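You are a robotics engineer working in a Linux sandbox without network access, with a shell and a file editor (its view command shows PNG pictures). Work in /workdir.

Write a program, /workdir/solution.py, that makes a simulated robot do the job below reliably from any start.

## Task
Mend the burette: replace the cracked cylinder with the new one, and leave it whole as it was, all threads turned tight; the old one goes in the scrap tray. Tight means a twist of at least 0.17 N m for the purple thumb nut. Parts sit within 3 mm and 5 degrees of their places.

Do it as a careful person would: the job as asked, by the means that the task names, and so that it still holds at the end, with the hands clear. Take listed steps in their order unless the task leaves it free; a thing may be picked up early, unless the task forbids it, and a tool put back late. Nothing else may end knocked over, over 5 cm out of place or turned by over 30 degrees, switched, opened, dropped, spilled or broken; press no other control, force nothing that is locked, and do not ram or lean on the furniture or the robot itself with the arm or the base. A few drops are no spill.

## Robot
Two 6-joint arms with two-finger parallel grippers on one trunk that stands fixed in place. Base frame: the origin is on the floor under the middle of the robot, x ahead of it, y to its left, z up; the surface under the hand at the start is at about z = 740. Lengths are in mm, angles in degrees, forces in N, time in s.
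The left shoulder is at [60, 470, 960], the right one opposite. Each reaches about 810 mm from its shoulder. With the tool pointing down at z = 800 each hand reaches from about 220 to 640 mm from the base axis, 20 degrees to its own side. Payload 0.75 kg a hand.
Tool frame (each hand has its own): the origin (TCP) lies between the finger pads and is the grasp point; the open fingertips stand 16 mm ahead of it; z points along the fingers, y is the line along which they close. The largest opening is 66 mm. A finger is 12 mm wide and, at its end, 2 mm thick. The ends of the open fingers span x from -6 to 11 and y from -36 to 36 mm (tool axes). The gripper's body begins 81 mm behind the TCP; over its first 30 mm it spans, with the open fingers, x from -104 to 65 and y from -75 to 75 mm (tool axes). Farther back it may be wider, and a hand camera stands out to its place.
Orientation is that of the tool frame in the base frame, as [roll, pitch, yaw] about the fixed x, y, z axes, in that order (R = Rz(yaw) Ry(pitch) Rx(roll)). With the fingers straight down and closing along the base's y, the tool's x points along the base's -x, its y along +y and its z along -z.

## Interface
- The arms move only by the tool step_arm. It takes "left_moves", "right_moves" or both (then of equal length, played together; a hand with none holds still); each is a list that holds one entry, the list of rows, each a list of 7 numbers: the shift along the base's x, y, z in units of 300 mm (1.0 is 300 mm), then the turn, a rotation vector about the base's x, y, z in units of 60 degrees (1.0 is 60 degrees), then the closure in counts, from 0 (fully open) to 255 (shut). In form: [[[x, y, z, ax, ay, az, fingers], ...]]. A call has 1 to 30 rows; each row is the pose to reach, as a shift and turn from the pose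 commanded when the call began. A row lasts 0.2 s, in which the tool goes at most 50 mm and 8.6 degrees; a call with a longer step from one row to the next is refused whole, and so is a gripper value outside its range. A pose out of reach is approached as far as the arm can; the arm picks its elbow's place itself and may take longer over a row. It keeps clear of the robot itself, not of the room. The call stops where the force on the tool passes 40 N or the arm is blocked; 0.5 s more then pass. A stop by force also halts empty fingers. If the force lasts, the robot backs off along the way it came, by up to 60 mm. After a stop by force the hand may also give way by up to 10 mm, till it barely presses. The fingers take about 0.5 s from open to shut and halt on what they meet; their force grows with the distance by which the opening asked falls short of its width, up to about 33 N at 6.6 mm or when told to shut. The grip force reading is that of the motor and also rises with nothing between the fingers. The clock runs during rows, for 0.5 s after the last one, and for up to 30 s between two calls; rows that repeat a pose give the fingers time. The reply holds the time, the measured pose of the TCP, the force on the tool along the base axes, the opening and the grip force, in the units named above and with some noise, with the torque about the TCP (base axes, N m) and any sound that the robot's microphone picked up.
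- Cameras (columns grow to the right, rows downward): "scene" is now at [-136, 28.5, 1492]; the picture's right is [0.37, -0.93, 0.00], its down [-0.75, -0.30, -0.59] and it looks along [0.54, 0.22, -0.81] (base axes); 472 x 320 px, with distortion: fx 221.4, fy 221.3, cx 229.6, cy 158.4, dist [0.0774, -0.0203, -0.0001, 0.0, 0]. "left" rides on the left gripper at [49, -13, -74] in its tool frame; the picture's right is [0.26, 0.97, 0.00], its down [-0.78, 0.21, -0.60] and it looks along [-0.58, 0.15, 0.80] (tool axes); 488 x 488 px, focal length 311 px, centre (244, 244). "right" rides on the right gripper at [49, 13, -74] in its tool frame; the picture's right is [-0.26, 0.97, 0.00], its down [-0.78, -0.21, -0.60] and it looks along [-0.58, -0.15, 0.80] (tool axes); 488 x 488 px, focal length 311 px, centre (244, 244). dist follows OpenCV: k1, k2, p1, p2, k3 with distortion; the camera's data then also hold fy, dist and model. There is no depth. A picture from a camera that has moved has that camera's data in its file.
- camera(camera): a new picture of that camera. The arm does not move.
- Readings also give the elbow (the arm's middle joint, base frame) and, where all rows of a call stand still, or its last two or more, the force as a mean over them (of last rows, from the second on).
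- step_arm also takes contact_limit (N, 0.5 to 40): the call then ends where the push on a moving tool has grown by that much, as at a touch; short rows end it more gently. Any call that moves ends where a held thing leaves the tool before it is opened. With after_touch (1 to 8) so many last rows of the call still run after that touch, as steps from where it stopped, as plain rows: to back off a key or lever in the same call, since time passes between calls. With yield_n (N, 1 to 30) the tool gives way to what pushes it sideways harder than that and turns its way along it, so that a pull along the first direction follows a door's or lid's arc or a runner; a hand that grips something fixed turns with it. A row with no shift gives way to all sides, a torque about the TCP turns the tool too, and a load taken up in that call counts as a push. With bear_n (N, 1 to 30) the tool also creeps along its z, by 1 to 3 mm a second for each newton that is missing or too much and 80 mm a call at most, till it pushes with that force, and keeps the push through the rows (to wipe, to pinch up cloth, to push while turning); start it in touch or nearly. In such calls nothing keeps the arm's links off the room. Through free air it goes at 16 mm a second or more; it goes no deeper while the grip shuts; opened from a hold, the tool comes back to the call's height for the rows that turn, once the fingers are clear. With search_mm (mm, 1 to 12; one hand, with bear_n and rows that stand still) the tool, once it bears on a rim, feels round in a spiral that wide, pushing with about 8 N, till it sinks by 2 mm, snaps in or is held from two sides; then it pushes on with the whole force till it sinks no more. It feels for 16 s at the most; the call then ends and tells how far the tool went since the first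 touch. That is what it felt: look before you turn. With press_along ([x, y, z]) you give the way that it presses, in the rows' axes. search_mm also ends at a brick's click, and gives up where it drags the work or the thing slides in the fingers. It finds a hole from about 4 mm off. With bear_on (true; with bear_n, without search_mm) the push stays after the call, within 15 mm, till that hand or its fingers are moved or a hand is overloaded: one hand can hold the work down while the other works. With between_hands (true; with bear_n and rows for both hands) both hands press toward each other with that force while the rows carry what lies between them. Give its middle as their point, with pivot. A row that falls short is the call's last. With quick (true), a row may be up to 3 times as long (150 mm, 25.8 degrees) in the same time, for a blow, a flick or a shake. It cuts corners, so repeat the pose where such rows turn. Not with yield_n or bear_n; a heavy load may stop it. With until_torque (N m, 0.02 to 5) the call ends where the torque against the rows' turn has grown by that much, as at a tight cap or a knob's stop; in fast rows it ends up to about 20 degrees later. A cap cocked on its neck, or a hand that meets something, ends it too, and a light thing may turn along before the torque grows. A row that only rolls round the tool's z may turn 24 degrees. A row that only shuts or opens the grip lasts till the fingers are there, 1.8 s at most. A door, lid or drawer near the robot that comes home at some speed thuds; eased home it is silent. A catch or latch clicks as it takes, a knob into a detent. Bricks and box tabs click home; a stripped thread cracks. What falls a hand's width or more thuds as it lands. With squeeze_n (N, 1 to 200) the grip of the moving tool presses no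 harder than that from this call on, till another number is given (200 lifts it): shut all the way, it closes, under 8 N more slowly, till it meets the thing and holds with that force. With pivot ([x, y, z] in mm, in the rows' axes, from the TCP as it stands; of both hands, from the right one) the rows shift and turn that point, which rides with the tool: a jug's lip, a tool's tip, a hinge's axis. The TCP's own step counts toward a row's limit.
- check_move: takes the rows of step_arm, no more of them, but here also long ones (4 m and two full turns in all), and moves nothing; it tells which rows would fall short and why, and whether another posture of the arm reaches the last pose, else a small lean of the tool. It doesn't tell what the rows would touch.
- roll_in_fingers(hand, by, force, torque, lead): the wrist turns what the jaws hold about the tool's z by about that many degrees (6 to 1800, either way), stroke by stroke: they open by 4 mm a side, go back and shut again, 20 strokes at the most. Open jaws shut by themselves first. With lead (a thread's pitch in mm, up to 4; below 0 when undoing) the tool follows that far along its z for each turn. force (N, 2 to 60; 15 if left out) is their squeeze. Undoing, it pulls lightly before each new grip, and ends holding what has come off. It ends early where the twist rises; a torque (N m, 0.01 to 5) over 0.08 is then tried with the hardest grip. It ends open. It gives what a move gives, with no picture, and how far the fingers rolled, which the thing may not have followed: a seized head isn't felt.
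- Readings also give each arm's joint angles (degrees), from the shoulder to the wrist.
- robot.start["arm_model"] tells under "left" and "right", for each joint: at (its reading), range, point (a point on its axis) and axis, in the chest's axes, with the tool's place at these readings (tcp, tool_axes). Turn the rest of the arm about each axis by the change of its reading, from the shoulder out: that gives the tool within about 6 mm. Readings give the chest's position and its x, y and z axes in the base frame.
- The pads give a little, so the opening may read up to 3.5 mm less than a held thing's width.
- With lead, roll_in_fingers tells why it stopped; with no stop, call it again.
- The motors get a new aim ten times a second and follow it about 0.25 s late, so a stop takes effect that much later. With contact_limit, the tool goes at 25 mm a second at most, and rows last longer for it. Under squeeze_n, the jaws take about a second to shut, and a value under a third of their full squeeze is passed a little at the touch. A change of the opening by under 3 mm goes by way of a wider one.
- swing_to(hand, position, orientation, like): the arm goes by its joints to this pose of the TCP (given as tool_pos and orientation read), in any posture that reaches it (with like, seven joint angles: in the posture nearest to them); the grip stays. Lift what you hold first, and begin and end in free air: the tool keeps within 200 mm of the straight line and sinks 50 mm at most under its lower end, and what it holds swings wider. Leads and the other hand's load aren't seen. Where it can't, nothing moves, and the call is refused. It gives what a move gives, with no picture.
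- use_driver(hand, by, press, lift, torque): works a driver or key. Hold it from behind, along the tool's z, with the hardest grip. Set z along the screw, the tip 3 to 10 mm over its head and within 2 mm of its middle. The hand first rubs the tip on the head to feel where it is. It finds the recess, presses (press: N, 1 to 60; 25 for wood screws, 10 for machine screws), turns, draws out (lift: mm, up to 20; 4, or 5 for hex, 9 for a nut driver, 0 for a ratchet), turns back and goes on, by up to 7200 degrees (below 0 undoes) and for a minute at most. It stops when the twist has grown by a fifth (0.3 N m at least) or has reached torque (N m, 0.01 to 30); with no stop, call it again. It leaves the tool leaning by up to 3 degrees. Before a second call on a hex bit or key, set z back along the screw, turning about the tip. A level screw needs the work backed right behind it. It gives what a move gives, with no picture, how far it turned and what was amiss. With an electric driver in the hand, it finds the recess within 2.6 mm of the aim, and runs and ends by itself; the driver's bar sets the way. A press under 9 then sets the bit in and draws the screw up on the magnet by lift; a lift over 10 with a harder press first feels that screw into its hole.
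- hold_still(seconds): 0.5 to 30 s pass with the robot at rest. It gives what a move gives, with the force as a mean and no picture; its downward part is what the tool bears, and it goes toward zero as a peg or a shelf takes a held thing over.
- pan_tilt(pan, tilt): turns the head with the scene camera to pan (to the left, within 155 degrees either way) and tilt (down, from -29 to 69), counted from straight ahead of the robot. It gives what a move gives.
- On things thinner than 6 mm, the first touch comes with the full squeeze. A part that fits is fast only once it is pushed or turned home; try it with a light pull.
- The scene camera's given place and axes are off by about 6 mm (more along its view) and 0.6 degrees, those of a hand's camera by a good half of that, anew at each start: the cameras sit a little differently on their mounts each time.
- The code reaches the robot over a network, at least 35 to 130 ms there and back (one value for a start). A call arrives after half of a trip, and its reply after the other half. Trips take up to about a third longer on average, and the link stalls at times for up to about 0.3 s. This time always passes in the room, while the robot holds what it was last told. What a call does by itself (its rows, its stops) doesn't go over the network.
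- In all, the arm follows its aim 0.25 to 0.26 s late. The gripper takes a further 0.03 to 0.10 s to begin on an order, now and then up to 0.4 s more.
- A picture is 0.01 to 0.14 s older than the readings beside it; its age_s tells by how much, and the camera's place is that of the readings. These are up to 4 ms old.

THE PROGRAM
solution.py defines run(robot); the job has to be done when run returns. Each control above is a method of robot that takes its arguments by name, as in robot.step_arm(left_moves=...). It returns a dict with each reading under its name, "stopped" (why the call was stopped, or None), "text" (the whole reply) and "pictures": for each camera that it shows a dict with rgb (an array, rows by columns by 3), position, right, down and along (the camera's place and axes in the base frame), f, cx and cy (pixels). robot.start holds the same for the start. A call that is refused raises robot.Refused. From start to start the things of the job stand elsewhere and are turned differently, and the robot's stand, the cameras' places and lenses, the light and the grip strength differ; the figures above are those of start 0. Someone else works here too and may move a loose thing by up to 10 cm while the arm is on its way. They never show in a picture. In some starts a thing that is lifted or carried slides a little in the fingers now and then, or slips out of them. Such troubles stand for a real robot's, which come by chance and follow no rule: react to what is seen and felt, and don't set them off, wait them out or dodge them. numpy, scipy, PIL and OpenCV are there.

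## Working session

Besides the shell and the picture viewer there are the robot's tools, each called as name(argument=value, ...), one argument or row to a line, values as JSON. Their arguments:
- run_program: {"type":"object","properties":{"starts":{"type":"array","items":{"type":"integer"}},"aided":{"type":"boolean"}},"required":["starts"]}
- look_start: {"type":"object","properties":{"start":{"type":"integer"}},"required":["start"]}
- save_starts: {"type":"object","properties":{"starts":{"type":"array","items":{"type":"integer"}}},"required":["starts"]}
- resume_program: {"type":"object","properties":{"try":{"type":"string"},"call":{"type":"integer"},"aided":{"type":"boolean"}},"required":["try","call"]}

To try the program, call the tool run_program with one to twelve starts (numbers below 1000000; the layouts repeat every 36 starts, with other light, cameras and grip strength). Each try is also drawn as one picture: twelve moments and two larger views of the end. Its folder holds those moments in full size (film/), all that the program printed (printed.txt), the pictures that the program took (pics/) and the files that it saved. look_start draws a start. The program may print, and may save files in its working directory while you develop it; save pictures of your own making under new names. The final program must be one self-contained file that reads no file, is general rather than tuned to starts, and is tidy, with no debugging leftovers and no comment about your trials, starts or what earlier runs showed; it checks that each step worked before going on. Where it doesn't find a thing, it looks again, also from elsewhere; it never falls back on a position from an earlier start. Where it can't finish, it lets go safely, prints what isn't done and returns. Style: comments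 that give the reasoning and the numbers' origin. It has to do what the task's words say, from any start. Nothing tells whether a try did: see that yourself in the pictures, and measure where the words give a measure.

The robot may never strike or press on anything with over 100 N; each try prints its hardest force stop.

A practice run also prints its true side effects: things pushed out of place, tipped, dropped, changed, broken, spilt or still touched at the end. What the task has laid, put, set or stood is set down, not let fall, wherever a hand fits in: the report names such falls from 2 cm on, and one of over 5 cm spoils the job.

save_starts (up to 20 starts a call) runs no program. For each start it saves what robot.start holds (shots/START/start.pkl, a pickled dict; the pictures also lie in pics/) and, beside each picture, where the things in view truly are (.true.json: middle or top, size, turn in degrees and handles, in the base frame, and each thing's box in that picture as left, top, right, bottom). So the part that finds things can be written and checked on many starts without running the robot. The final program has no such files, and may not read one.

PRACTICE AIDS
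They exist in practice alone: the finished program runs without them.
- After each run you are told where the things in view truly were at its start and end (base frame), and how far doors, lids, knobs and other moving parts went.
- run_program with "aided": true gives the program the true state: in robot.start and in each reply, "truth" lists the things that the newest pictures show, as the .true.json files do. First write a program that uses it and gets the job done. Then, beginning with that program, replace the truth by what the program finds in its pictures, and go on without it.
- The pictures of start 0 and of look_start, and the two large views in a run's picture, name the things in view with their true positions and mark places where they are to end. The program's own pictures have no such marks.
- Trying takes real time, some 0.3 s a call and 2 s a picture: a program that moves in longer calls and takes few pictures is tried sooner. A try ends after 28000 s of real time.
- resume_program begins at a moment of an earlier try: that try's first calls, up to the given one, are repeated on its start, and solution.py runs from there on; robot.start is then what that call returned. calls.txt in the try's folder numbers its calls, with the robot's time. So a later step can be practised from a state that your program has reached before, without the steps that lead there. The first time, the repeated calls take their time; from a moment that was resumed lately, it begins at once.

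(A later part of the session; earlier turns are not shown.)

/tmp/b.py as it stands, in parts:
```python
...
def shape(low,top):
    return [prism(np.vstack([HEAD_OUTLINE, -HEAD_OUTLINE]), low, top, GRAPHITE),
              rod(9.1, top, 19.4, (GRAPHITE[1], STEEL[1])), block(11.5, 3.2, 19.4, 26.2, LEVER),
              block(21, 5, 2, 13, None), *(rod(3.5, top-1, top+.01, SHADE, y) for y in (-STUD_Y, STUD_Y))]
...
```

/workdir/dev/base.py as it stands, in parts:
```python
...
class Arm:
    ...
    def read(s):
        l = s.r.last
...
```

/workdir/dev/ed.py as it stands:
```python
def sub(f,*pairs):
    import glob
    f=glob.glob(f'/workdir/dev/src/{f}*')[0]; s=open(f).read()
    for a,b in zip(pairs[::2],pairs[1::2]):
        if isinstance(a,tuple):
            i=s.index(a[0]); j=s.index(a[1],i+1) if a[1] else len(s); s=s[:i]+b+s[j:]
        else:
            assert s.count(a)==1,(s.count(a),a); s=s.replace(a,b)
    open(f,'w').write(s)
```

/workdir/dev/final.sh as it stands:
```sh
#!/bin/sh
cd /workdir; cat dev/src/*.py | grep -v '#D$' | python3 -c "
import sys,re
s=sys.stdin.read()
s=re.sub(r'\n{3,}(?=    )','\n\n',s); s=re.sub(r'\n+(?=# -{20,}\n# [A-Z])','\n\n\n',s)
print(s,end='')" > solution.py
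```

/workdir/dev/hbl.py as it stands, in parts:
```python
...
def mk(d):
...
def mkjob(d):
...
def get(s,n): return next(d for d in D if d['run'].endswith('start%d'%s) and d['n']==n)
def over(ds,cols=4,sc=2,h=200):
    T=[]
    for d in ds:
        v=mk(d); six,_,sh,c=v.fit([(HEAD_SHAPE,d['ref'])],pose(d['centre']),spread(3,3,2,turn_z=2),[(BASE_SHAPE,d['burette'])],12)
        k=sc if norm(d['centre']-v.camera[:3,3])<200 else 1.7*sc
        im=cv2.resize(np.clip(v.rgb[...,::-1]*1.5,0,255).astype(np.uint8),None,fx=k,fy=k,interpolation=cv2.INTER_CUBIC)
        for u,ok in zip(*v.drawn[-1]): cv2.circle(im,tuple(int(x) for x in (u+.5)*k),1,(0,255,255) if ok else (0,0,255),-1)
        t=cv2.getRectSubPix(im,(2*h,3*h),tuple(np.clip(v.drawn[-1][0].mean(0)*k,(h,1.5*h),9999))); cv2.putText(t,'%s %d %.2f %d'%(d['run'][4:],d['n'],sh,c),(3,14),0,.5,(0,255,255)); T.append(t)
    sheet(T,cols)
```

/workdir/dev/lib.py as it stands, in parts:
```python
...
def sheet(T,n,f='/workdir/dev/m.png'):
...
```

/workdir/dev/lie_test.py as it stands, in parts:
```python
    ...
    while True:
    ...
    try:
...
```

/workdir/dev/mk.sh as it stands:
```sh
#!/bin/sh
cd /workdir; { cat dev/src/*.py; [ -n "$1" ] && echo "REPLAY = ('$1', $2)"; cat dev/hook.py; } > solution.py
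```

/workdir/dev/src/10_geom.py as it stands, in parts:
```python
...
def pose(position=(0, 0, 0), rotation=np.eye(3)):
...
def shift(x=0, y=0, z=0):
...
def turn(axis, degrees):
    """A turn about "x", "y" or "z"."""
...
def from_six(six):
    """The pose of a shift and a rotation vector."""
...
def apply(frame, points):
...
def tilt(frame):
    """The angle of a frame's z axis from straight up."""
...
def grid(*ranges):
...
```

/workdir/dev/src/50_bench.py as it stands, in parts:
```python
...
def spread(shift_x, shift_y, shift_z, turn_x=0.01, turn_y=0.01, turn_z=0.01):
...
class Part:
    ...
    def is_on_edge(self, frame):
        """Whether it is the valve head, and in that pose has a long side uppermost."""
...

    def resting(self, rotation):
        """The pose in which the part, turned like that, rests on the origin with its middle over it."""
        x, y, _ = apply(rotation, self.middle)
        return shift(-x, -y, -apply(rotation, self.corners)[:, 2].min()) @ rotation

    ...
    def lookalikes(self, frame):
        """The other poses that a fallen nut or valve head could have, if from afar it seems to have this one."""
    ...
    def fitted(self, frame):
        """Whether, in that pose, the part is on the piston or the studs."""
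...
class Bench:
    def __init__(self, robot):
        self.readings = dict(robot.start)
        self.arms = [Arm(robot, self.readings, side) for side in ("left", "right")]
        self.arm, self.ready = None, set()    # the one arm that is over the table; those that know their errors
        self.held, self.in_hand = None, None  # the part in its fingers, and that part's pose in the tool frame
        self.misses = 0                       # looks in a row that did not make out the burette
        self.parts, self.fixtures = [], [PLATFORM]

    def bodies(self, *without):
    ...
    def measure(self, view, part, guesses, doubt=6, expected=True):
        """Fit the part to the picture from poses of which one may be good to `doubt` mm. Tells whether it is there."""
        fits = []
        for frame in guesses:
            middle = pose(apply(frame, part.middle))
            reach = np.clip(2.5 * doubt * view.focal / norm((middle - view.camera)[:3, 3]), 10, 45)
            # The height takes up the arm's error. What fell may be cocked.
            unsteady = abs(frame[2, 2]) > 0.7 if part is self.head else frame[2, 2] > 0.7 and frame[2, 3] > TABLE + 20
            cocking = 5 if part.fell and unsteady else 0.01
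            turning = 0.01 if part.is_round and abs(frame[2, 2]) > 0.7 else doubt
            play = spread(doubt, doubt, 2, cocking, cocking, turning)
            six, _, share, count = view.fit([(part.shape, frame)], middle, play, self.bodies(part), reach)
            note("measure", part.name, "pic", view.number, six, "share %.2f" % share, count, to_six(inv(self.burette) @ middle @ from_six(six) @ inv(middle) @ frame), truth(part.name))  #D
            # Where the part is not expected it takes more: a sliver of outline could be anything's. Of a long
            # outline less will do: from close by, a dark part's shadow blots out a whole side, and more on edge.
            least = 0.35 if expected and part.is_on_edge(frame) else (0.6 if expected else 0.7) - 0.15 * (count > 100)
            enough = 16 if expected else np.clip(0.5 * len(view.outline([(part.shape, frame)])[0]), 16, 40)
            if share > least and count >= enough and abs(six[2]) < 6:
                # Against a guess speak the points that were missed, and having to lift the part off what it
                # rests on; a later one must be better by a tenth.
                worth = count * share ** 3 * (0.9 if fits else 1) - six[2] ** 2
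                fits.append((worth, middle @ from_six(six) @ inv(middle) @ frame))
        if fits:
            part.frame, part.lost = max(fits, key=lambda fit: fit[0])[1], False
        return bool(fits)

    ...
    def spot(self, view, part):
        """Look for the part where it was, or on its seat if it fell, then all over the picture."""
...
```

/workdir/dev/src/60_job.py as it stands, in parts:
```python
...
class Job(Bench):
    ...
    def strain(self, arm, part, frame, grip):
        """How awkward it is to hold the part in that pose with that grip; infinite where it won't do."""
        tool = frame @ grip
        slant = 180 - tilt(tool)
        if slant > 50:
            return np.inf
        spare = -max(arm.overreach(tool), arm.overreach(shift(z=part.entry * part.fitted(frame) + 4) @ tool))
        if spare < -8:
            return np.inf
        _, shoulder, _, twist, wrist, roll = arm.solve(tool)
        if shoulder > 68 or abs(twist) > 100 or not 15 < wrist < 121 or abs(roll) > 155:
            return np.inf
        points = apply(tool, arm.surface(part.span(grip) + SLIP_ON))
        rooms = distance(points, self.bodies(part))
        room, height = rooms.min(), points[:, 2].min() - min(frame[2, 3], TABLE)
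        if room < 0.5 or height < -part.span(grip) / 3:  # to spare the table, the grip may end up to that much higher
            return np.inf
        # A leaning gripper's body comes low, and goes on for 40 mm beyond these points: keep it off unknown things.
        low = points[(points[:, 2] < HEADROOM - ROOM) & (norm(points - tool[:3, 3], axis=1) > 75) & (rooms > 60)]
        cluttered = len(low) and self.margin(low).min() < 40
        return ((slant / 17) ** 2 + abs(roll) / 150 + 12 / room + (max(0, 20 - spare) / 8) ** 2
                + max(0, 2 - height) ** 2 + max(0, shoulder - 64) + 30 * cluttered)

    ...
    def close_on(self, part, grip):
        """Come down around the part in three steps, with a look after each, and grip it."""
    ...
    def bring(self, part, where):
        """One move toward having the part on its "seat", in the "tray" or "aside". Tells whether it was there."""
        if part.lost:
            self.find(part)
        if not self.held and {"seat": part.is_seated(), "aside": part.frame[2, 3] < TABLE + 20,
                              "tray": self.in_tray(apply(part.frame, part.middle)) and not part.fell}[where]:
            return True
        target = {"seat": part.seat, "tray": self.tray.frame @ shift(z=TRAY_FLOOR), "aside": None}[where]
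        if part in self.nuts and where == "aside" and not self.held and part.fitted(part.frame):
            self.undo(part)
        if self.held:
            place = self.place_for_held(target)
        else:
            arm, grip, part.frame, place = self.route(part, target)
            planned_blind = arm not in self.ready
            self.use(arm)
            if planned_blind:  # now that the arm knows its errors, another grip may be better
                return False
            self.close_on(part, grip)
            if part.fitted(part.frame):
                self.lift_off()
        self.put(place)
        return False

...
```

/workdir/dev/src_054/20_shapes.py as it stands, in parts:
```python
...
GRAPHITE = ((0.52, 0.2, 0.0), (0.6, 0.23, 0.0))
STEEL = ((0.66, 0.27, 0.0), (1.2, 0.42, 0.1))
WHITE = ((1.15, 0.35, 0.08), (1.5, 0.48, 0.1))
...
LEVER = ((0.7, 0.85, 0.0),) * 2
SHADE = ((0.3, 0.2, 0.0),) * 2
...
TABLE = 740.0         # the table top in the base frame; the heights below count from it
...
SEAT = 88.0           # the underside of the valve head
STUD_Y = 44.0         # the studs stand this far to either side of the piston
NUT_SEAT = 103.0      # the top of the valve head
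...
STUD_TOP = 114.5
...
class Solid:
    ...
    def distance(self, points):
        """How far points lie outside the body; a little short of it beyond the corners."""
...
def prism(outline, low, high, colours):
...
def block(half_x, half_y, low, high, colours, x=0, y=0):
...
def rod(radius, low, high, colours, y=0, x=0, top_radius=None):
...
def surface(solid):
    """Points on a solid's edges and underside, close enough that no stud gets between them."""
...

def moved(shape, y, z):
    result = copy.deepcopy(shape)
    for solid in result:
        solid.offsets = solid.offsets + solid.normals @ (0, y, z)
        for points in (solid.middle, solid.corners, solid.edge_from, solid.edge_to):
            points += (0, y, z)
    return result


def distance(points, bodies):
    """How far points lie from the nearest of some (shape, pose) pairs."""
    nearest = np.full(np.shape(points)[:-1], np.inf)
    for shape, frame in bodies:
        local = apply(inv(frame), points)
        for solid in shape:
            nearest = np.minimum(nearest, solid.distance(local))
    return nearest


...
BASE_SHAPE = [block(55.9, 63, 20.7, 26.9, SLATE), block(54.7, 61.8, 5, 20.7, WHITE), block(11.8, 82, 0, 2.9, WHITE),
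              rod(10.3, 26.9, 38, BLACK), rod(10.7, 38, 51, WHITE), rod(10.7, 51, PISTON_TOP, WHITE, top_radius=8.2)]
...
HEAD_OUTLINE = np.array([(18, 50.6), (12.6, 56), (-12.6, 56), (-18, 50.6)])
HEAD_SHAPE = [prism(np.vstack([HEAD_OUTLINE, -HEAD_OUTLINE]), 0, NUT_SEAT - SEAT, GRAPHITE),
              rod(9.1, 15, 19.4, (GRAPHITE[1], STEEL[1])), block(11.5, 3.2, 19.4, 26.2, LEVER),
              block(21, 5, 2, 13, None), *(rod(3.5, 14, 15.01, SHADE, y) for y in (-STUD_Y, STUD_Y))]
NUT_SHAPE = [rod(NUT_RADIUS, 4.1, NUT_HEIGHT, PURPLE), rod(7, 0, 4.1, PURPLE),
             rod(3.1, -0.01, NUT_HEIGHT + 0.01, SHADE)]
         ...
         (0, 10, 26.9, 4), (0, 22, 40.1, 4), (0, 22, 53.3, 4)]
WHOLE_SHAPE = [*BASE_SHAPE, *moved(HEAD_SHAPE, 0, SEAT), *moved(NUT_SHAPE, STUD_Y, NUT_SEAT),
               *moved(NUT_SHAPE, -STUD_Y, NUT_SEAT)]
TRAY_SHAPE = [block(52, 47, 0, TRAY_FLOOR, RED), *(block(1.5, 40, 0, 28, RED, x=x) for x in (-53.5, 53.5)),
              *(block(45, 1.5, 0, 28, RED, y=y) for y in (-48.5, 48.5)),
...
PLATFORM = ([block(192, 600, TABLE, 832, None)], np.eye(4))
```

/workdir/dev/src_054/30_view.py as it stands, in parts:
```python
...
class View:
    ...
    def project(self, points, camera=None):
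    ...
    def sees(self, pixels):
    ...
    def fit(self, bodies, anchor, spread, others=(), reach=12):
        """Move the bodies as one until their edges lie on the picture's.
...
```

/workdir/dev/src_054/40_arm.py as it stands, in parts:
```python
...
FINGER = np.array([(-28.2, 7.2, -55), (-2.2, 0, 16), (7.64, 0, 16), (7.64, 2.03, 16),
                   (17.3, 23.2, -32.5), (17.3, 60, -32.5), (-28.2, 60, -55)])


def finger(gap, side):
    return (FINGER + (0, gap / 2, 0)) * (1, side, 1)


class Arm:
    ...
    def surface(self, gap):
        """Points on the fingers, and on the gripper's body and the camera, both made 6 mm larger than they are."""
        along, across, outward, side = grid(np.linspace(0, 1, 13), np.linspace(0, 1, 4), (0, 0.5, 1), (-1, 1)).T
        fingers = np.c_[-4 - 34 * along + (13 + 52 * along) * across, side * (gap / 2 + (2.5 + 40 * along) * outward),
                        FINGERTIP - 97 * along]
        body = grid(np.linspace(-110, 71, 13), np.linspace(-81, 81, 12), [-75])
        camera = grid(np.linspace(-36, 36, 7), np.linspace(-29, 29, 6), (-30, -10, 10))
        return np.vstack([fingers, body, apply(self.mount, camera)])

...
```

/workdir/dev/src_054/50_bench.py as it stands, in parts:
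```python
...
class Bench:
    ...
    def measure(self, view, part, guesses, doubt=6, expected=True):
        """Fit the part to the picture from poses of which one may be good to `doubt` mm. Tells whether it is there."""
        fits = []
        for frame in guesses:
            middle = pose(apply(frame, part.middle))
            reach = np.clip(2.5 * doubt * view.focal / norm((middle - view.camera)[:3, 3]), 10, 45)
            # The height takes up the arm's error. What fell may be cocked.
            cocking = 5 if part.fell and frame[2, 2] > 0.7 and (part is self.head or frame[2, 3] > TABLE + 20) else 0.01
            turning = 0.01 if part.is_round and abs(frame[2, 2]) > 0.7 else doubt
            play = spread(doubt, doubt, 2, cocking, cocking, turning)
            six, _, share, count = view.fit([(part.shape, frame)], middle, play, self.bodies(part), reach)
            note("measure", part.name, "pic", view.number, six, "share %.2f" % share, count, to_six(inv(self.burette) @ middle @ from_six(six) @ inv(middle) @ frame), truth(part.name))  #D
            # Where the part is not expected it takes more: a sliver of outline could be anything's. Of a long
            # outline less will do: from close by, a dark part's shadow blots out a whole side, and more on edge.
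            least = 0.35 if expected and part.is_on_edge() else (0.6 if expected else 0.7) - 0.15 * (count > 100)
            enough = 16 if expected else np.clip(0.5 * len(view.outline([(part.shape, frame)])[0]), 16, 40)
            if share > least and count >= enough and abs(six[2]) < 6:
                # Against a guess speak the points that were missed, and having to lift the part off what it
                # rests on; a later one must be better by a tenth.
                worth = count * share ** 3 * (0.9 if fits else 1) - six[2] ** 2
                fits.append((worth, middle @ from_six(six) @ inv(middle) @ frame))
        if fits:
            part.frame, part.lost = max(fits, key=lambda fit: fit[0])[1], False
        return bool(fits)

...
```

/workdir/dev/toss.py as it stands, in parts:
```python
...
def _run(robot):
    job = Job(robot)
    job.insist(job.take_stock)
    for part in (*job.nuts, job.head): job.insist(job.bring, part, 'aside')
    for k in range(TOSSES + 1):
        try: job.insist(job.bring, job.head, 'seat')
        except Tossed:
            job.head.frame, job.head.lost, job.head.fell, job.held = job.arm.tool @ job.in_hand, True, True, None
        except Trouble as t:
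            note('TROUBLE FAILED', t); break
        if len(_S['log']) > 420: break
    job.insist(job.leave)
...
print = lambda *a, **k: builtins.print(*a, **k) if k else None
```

View /workdir/dev/m.png

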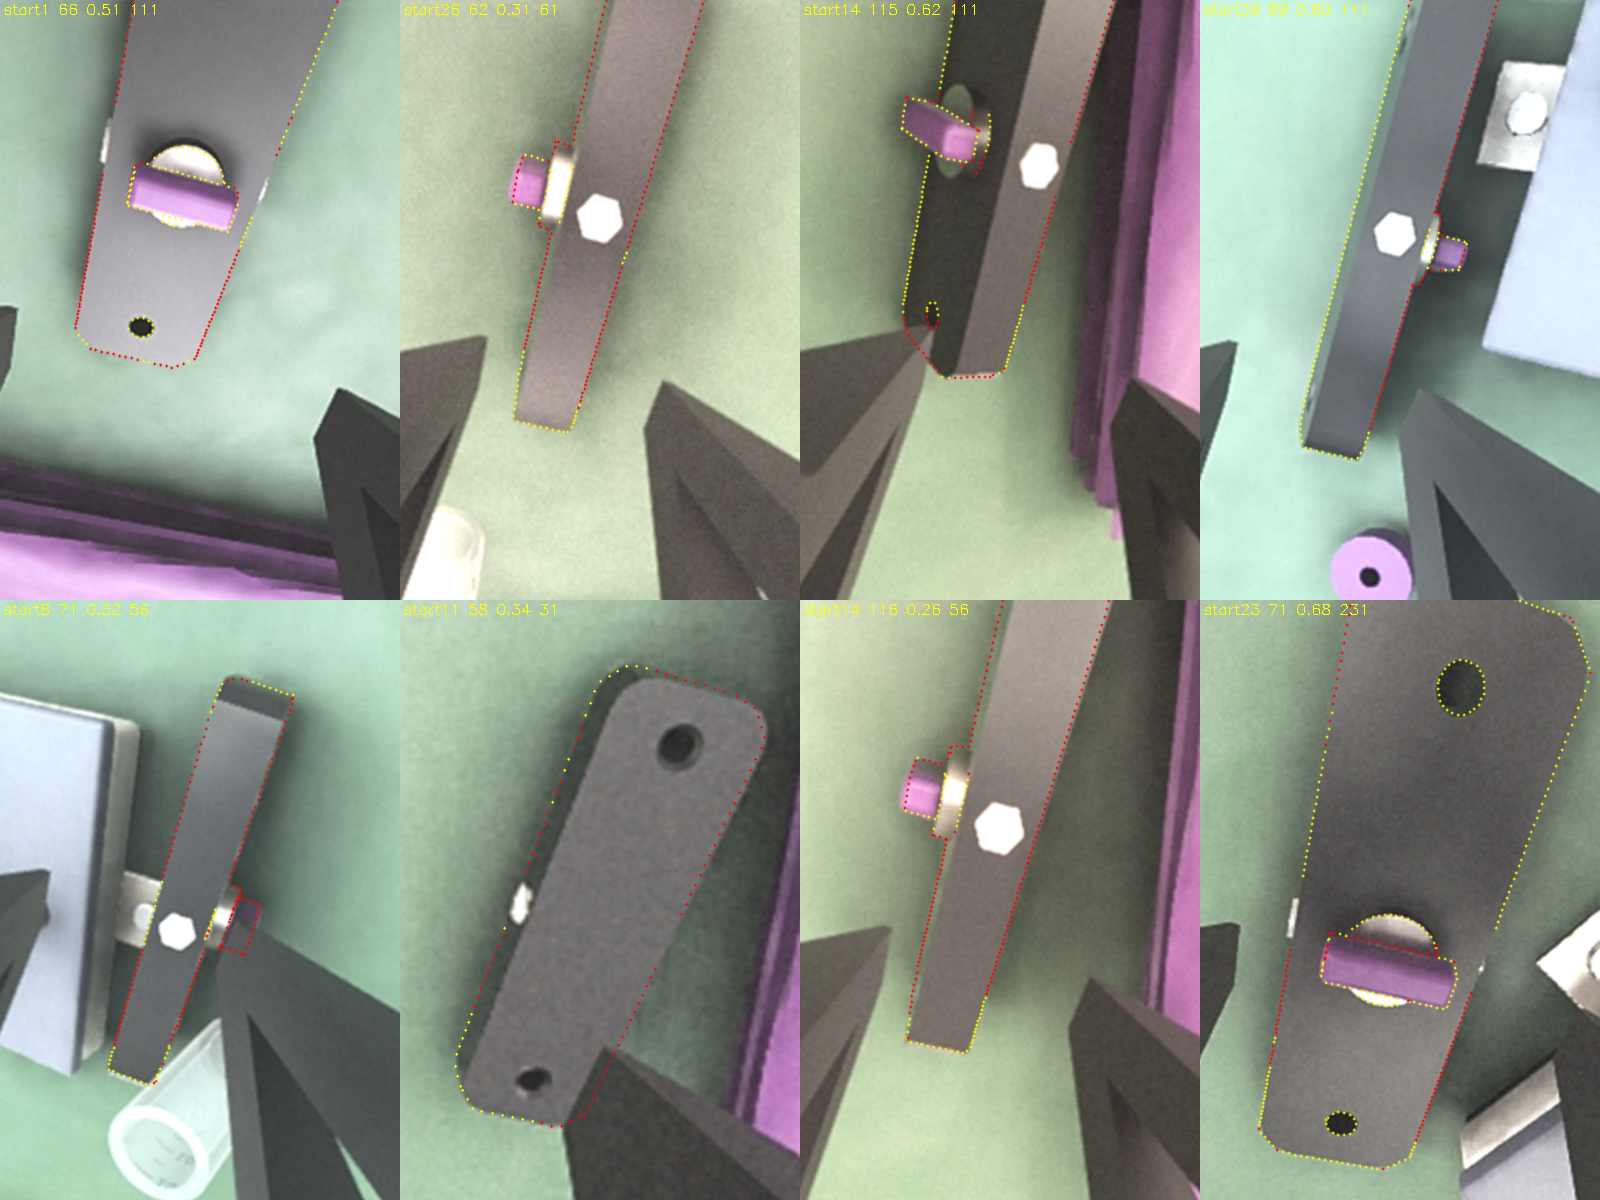

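```bash
cd /workdir; python3 - <<'E'
exec(open('dev/ed.py').read())
sub('20',
('def moved(shape, y, z):','def distance(points, bodies)'),
'''def moved(shape, frame):
    result = copy.deepcopy(shape)
    for solid in result:
        solid.normals = solid.normals @ frame[:3, :3].T
        solid.offsets = solid.offsets + solid.normals @ frame[:3, 3]
        for points in (solid.middle, solid.corners, solid.edge_from, solid.edge_to):
            points[:] = apply(frame, points)
    return result


''',
('WHOLE_SHAPE = ','TRAY_SHAPE = '),
'''WHOLE_SHAPE = [*BASE_SHAPE, *moved(HEAD_SHAPE, shift(z=SEAT)), *moved(NUT_SHAPE, shift(0, STUD_Y, NUT_SEAT)),
               *moved(NUT_SHAPE, shift(0, -STUD_Y, NUT_SEAT))]
''')
E
cat > dev/hb3.py <<'E'
exec(open('/workdir/dev/hbl.py').read())
def head(G=GRAPHITE,ports=None,holes=False):
    s=[prism(np.vstack([HEAD_OUTLINE, -HEAD_OUTLINE]), 0, 15, G),rod(9.1, 15, 19.4, (G[1], STEEL[1])), block(11.5, 3.2, 19.4, 26.2, LEVER)]
    s+=[rod(3.5, -0.01 if holes else 14, 15.01, SHADE, y) for y in (-STUD_Y, STUD_Y)]
    return s+(moved([rod(ports[0],-ports[1],ports[1],WHITE)],shift(z=ports[2])@turn('y',90)) if ports else [block(21, 5, 2, 13, None)])
def shadow(d,c): return [([rod(120,-9,-8,(c,c))],pose(np.r_[d['centre'][:2],TABLE]))] if c else []
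V=[(d,mk(d)) for d in D]
def ev(name,shape,c,sel=lambda d:True):
    R=[]
    for d,v in V:
        if not sel(d): continue
        six,_,sh,n=v.fit([(shape,d['ref'])],pose(d['centre']),spread(6,6,2,turn_z=6),[(BASE_SHAPE,d['burette'])]+shadow(d,c),14); v.drawn=[]
        R.append((norm(d['centre']-v.camera[:3,3])<200,0 if d['tilt']<45 else 1 if d['tilt']<135 else 2,sh,n,six[2]))
    R=np.array(R); print(name,' | '.join('%.2f/%.2f'%tuple(np.percentile(r[:,2],(8,50))) if len(r:=R[(R[:,0]==a)&(R[:,1]==b)&(R[:,3]>5)]) else '-' for a in(1,0) for b in range(3)),flush=True); return R
if __name__=='__main__':
  if sys.argv[1]=='a':
    ev('now',head(),None)
    for b in(0.75,0.68): ev('shadow%.2f'%b,head(),(b,0.01,0))
  else:
    for g in((0.52,0.2,0),(0.45,0.13,0),(0.41,0.08,0)): ev('full %s'%(g,),head((g,GRAPHITE[1]),(4.1,19.5,7.5),True),(0.7,0.01,0))
E
echo "near: up, edge, down | far: up, edge, down"; (python3 dev/hb3.py a > /tmp/l1.txt &); time python3 dev/hb3.py b; sleep 3; cat /tmp/l1.txt
```

```text
near: up, edge, down | far: up, edge, down
full (0.52, 0.2, 0) 0.85/0.93 | 0.60/0.68 | 0.76/0.85 | 0.94/0.97 | 0.71/0.90 | 0.71/0.83
full (0.45, 0.13, 0) 0.85/0.93 | 0.52/0.69 | 0.76/0.85 | 0.95/0.97 | 0.73/0.87 | 0.77/0.86
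full (0.41, 0.08, 0) 0.85/0.93 | 0.52/0.69 | 0.76/0.85 | 0.95/0.97 | 0.72/0.87 | 0.75/0.86
now 0.61/0.79 | 0.45/0.58 | 0.69/0.82 | 0.87/0.97 | 0.48/0.81 | 0.36/0.67
shadow0.75 0.79/0.91 | 0.57/0.65 | 0.82/0.95 | 0.95/0.98 | 0.62/0.90 | 0.63/0.85
shadow0.68 0.87/0.93 | 0.56/0.67 | 0.85/0.95 | 0.93/0.98 | 0.69/0.91 | 0.77/0.89
real	0m42.510s
user	0m40.506s
sys	0m1.283s
```

```bash
cd /workdir; python3 - <<'E'
__name__='x'
exec(open('/workdir/dev/hb3.py').read())
S=head(((0.45,0.13,0),GRAPHITE[1]),(4.1,19.5,7.5),True); c=(0.7,0.01,0)
R=ev('',S,c)
def over(ix,cols=6,sc=1.6,h=130):
    T=[]
    for i in ix:
        d,v=V[i]; six,_,sh,n=v.fit([(S,d['ref'])],pose(d['centre']),spread(6,6,2,turn_z=6),[(BASE_SHAPE,d['burette'])]+shadow(d,c),14)
        k=sc if norm(d['centre']-v.camera[:3,3])<200 else 1.5*sc
        im=cv2.resize(np.clip(v.rgb[...,::-1]*1.5,0,255).astype(np.uint8),None,fx=k,fy=k,interpolation=cv2.INTER_CUBIC)
        for u,ok in zip(*v.drawn[-1]): cv2.circle(im,tuple(int(x) for x in (u+.5)*k),1,(0,255,255) if ok else (0,0,255),-1)
        t=cv2.getRectSubPix(im,(2*h,4*h),tuple(np.clip(v.drawn[-1][0].mean(0)*k,(h,2*h),9999))); cv2.putText(t,'%s %d %.2f %d'%(d['run'][4:],d['n'],sh,n),(3,14),0,.5,(0,255,255)); T.append(t)
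    sheet(T,cols)
e=[i for i in np.argsort(R[:,2]) if R[i,0] and R[i,1]==1]; u=[i for i in np.argsort(R[:,2]) if R[i,0] and R[i,1]==2]
over([*e[:20:4],*e[30:90:15],*u[:15:5]])
E
```

```text
 0.85/0.93 | 0.52/0.69 | 0.76/0.85 | 0.95/0.97 | 0.73/0.87 | 0.77/0.86
```

View /workdir/dev/m.png

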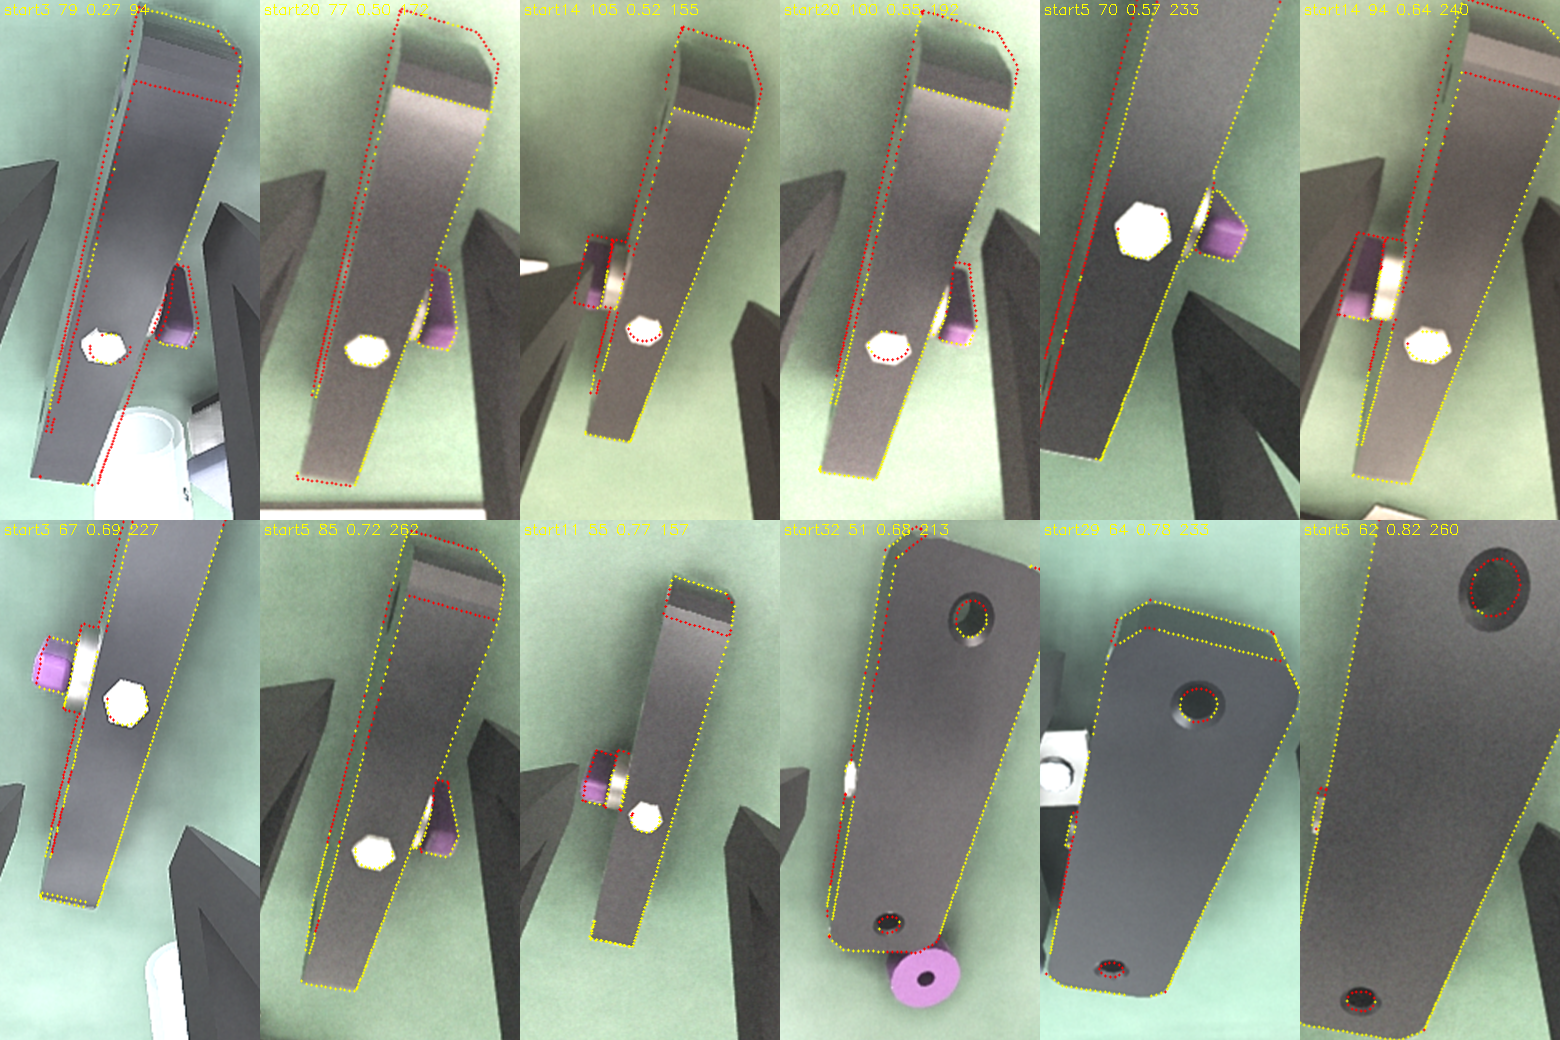

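```bash
cd /workdir; python3 - <<'E'
exec(open('dev/ed.py').read())
sub('20',
'''              block(21, 5, 2, 13, None), *(rod(3.5, 14, 15.01, SHADE, y) for y in (-STUD_Y, STUD_Y))]''',
'''              *(rod(3.5, 14, 15.01, SHADE, y) for y in (-STUD_Y, STUD_Y)),
              *moved([rod(4.1, -19.5, 19.5, WHITE)], shift(z=7.5) @ turn("y", 90))]
# In the valve head's shadow the table is about as dark as the head, and only the hue tells them apart.
SHADOW_SHAPE = [rod(120, -9, -8, ((0.68, 0.01, 0.0),) * 2)]''')
sub('50',
'''            six, _, share, count = view.fit([(part.shape, frame)], middle, play, self.bodies(part), reach)
''','''            shadow = [(SHADOW_SHAPE, shift(*frame[:2, 3], TABLE))] if part is self.head and not part.fitted(frame) else []
            six, _, share, count = view.fit([(part.shape, frame)], middle, play, self.bodies(part) + shadow, reach)
''')
E
cat > dev/hb4.py <<'E'
exec(open('/workdir/dev/hbl.py').read())
from collections import Counter
C=Counter(); mode=sys.argv[1]; t0=_time.time()
def verdict(h,d,ok):
    if not ok: return 'none'
    if norm(apply(h.frame,h.middle)-apply(d['ref'],h.middle))>20: return 'FAR'
    return 'ok' if tilt(inv(d['ref'])@h.frame)<17 else 'lie%d'%(10*round(tilt(inv(d['ref'])@h.frame)/10))
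ds=[d for d in D if (norm(d['centre']-d['camera'][:3,3])<200)==(mode=='near')]
for d in ds[int(sys.argv[2])::int(sys.argv[3])]:
    job=mkjob(d); h=job.head; v=mk(d); dist=norm(d['centre']-d['camera'][:3,3])
    vis=v.sees(v.project(apply(d['ref'],surface(h.shape[0])))).mean()
    if mode=='near':
        if d['camera'][2,3]<852: continue
        r=verdict(h,d,job.measure(v,h,[*h.lookalikes(d['ref']),d['ref']]))
    else:
        h.lost=True; r=verdict(h,d,job.spot(v,h))
    C[r[:3]]+=1
    if r!='ok' and (r!='none' or vis>0.9 and dist<380 or mode=='near'): print(d['run'][9:],d['n'],'t',d['tilt'],'d',round(dist),'vis %.1f'%vis,r,end='; ',flush=True)
print('\n',C,round(_time.time()-t0))
E
(timeout 570 python3 dev/hb4.py far 0 2 > /tmp/l1.txt 2>&1 &); timeout 560 python3 dev/hb4.py near 0 1; sleep 120; cat /tmp/l1.txt
```

```text
20 92 t 90 d 99 vis 0.6 lie90; 20 99 t 90 d 142 vis 1.0 lie80; 29 89 t 117 d 173 vis 0.8 lie70; 32 121 t 90 d 122 vis 1.0 lie180; 
 Counter({'ok': 185, 'lie': 4}) 117
14 73 t 117 d 292 vis 1.0 none; 14 78 t 117 d 270 vis 1.0 none; 
```

```bash
cd /workdir; python3 - <<'E'
exec(open('dev/ed.py').read())
sub('50',
('            # Where the part is not expected it takes more','            enough = 16'),
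'''            # Where the part is not expected it takes more: a sliver of outline could be anything's. Of a long
            # outline less will do: from close by, a whole side may mirror the table.
            least = (0.6 if expected else 0.7) - 0.15 * (count > 100)
''',
'''        self.parts, self.fixtures = [], [PLATFORM]
''','''        self.failed_grips = []                # tool poses in which the part that is next has not been got
        self.parts, self.fixtures = [], [PLATFORM]
''')
sub('40',
'''def finger(gap, side):''','''def finger(gap, side):''',
'''        body = grid(np.linspace(-110, 71, 13), np.linspace(-81, 81, 12), [-75])
''','''        body = grid(np.linspace(-110, 71, 13), np.linspace(-81, 81, 12), [-75])
''',
'''(17.3, 60, -32.5), (-28.2, 60, -55)])
''','''(17.3, 60, -32.5), (-28.2, 60, -55)])
PALM_SHAPE = [block(90.5, 81, -200, -75, None, x=-19.5)]  # the gripper's body, made 6 mm larger than it is
''')
sub('60',
'''        room, height = rooms.min(), points[:, 2].min() - min(frame[2, 3], TABLE)
''','''        studs = apply(self.burette, grid([0], (-STUD_Y, STUD_Y), [STUD_TOP]))  # thin enough to pass between the points
        room = min(rooms.min(), distance(studs, [(PALM_SHAPE, tool)]).min())
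        height = points[:, 2].min() - min(frame[2, 3], TABLE)
''',
'''        return ((slant / 17) ** 2 + abs(roll) / 150 + 12 / room + (max(0, 20 - spare) / 8) ** 2
                + max(0, 2 - height) ** 2 + max(0, shoulder - 64) + 30 * cluttered)''',
'''        # After a failure it is better to come from elsewhere, by 15 mm or 10 degrees at least.
        failures = sum(norm((tool - other) * (60, 60, 60, 1)) < 15 for other in self.failed_grips)
        return ((slant / 17) ** 2 + abs(roll) / 150 + 12 / room + (max(0, 20 - spare) / 8) ** 2
                + max(0, 2 - height) ** 2 + max(0, shoulder - 64) + 30 * cluttered + 10 * failures)''',
'''            self.close_on(part, grip)
            if part.fitted''','''            self.failed_grips.append(part.frame @ grip)
            self.close_on(part, grip)
            self.failed_grips.clear()
            if part.fitted''')
E
timeout 400 python3 dev/hb4.py near 0 1; cat /tmp/l1.txt; grep -n "is_on_edge" dev/src/*
```

```text
20 92 t 90 d 99 vis 0.6 lie90; 20 99 t 90 d 142 vis 1.0 lie80; 29 89 t 117 d 173 vis 0.8 lie70; 32 121 t 90 d 122 vis 1.0 lie180; 
 Counter({'ok': 185, 'lie': 4}) 175
14 73 t 117 d 292 vis 1.0 none; 14 78 t 117 d 270 vis 1.0 none; dev/src/50_bench.py:37:    def is_on_edge(self, frame):
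dev/src/50_bench.py:85:        if self.is_on_edge(frame):  # it is pinched across its thickness, beside the valve's lever
```

```bash
cd /workdir; python3 - <<'E'
exec(open('dev/ed.py').read())
sub('50',('    def is_on_edge(self, frame):','    def resting('),'',
'''        if self.is_on_edge(frame):  # it is pinched across its thickness, beside the valve's lever''',
'''        if 45 < tilt(frame) < 135:  # on edge, the valve head is pinched across its thickness, beside its lever''')
E
pgrep -fa hb4; cat /tmp/l1.txt; python3 - <<'E'
exec(open('/workdir/dev/hbl.py').read())
import cProfile,pstats
d=get(11,58); job=mkjob(d); h=job.head; h.lost=True; v=mk(d)
p=cProfile.Profile(); print(p.runcall(job.spot,v,h),tilt(h.frame)); s=pstats.Stats(p)
for k,x in sorted(s.stats.items(),key=lambda e:-e[1][3])[:9]: print(k[2],x[0],round(x[3],1))
def note(*a):
    if a[0]=='measure': print('  ',a[4],a[5],a[6],'tilt',round(tilt(from_six(a[7]))),'worth',round(a[6]*float(a[5][6:])**3-a[4][2]**2))
for k in((20,99),(29,89),(32,121)):
    d=get(*k); job=mkjob(d); h=job.head; print(k); job.measure(mk(d),h,[d['ref'],*h.lookalikes(d['ref'])])
E
```

```text
16127 timeout 570 python3 dev/hb4.py far 0 2
14 73 t 117 d 292 vis 1.0 none; 14 78 t 117 d 270 vis 1.0 none; True 179.20641080442056
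spot 1 9.5
candidates 1 8.0
search 3 7.8
match 1488 5.2
likeness 1633 2.8
trace 1849 1.6
measure 2 1.6
fit 19 1.5
<method 'reduce' of 'numpy.ufunc' objects> 92141 1.4
(20, 99)
   [ 2.45  1.7  -1.16 -0.   -0.   -0.62] share 0.69 127 tilt 90 worth 40
   [ 8.1  -2.22  0.86  4.32 -2.95 -1.47] share 0.33 70 tilt 5 worth 2
   [ 3.25  2.81 -2.41  0.   -0.   -0.68] share 0.58 112 tilt 90 worth 16
   [ 5.29  0.16  1.42  0.   -0.   -0.48] share 0.51 88 tilt 120 worth 10
   [ 7.54 -3.2  -0.07  0.   -0.   -0.64] share 0.49 87 tilt 120 worth 10
   [ 8.58 -4.55  0.12  4.09 -5.13 -1.84] share 0.57 103 tilt 173 worth 19
   [ 8.93 -4.04 -2.3   3.12 -6.15  0.91] share 0.35 81 tilt 7 worth -2
   [ 8.95 -5.07  1.83 -8.39  5.23 -1.56] share 0.41 89 tilt 4 worth 3
   [ 7.94 -3.92  0.36 12.34  2.12 -1.34] share 0.51 119 tilt 168 worth 16
   [ 8.19 -3.6  -0.32  7.21  7.1  -0.62] share 0.70 164 tilt 164 worth 56
(29, 89)
   [ 1.24  1.77 -2.3  -0.   -0.   -0.29] share 0.71 147 tilt 117 worth 47
   [ -1.39 -10.02   2.29  -1.66   3.21   1.07] share 0.47 102 tilt 4 worth 5
   [ 0.86 -6.44 -2.56  0.   -0.   -0.26] share 0.51 80 tilt 90 worth 4
   [ 0.79 -6.46 -2.49 -0.   -0.   -0.29] share 0.48 89 tilt 90 worth 4
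   [  2.33 -13.46   1.1   -0.     0.    -0.27] share 0.64 78 tilt 120 worth 19
   [  0.98 -12.98  -1.32   3.38   7.08   2.3 ] share 0.90 99 tilt 172 worth 70
   [ -0.56 -12.32  -2.66 -14.64  12.69  -2.42] share 0.38 77 tilt 15 worth -3
   [ -0.19 -12.96  -2.41  -6.6  -11.8    0.85] share 0.42 81 tilt 6 worth 0
   [ -1.99 -13.82  -0.05   3.79   1.98  -3.7 ] share 0.73 79 tilt 169 worth 31
   [  1.05 -13.42  -1.48   1.49   0.01   4.5 ] share 0.82 93 tilt 167 worth 49
(32, 121)
   [ 3.17 -1.99 -2.68  0.   -0.   -0.58] share 0.49 124 tilt 90 worth 7
   [-3.07 -2.4  -0.15 -3.05  2.25 -1.11] share 0.29 79 tilt 4 worth 2
   [ 2.26 -1.16 -0.   -0.   -0.   -0.53] share 0.53 127 tilt 90 worth 19
   [-5.56 -0.29  3.65 -0.   -0.   -0.48] share 0.43 92 tilt 120 worth -6
   [ 0.38 -1.49  3.33 -0.   -0.   -0.53] share 0.38 82 tilt 120 worth -7
   [-5.99 -0.67 -0.24 -0.31  0.55 -0.53] share 0.57 88 tilt 179 worth 16
   [-5.74 -2.24 -0.71 -0.1  -0.4  -3.46] share 0.35 100 tilt 13 worth 4
   [-4.54 -1.28 -0.31 -3.19 -5.42 -1.33] share 0.20 54 tilt 10 worth 0
   [-6.01 -2.09  0.06  0.6   0.58 -3.43] share 0.57 95 tilt 168 worth 18
   [ -4.28  -1.17  -0.73  -1.26 -11.14  -1.33] share 0.36 48 tilt 166 worth 2
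```

```bash
cd /workdir; python3 - <<'E'
exec(open('dev/ed.py').read())
sub('50',('            unsteady = ','            turning = '),
'''            cocking = 5 if part.fell and frame[2, 2] > 0.7 and (part is self.head or frame[2, 3] > TABLE + 20) else 0.01
''')
E
cat /tmp/l1.txt; pkill -f hb4; (timeout 570 python3 dev/hb4.py far 1 4 > /tmp/l1.txt 2>&1 &); timeout 400 python3 dev/hb4.py near 0 1;  timeout 380 python3 dev/hb4.py far 3 6; cat /tmp/l1.txt
```

```text
14 73 t 117 d 292 vis 1.0 none; 14 78 t 117 d 270 vis 1.0 none; 20 92 t 90 d 99 vis 0.6 lie90; 32 121 t 90 d 122 vis 1.0 lie180; 
 Counter({'ok': 187, 'lie': 2}) 133
8 61 t 105 d 296 vis 1.0 none; 8 72 t 105 d 288 vis 1.0 none; 
 Counter({'ok': 19, 'non': 3}) 202
17 60 t 90 d 260 vis 1.0 none; 8 72 t 105 d 288 vis 1.0 none; 
 Counter({'ok': 29, 'non': 4}) 292
```

```bash
cd /workdir; dev/final.sh; python3 dev/lint.py | head -2; sed -i "s/> 420: break/> 380 or _time.time() - _t0 > 1500: break/; s/^    job = Job(robot)/    job = Job(robot); _t0 = _time.time()/" dev/toss.py; dev/mk.sh; { echo "SEED = 2; TOSSES = 8"; cat dev/toss.py; } >> solution.py; python3 -c "exec(open('solution.py').read())"; timeout 100 python3 dev/lie_test.py 053_start5 1 3
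```

```text
1738 lines; >120: 1 >130: 0
[]
[446.31 123.73 740.  ] [384.87 335.16 740.  ]
0 [459. 365.] yaw 81 far 412 room 113 left slants 0 -> tilt 0 at [446.31 123.73] 0s
90 [466. 375.] yaw 59 far 417 room 118 left slants 0 -> tilt 55 at [383.86 330.04] 2s
-120 [418. 362.] yaw 46 far 374 room 101 left slants 30 -> tilt 55 at [428.86 330.04] 3s
```

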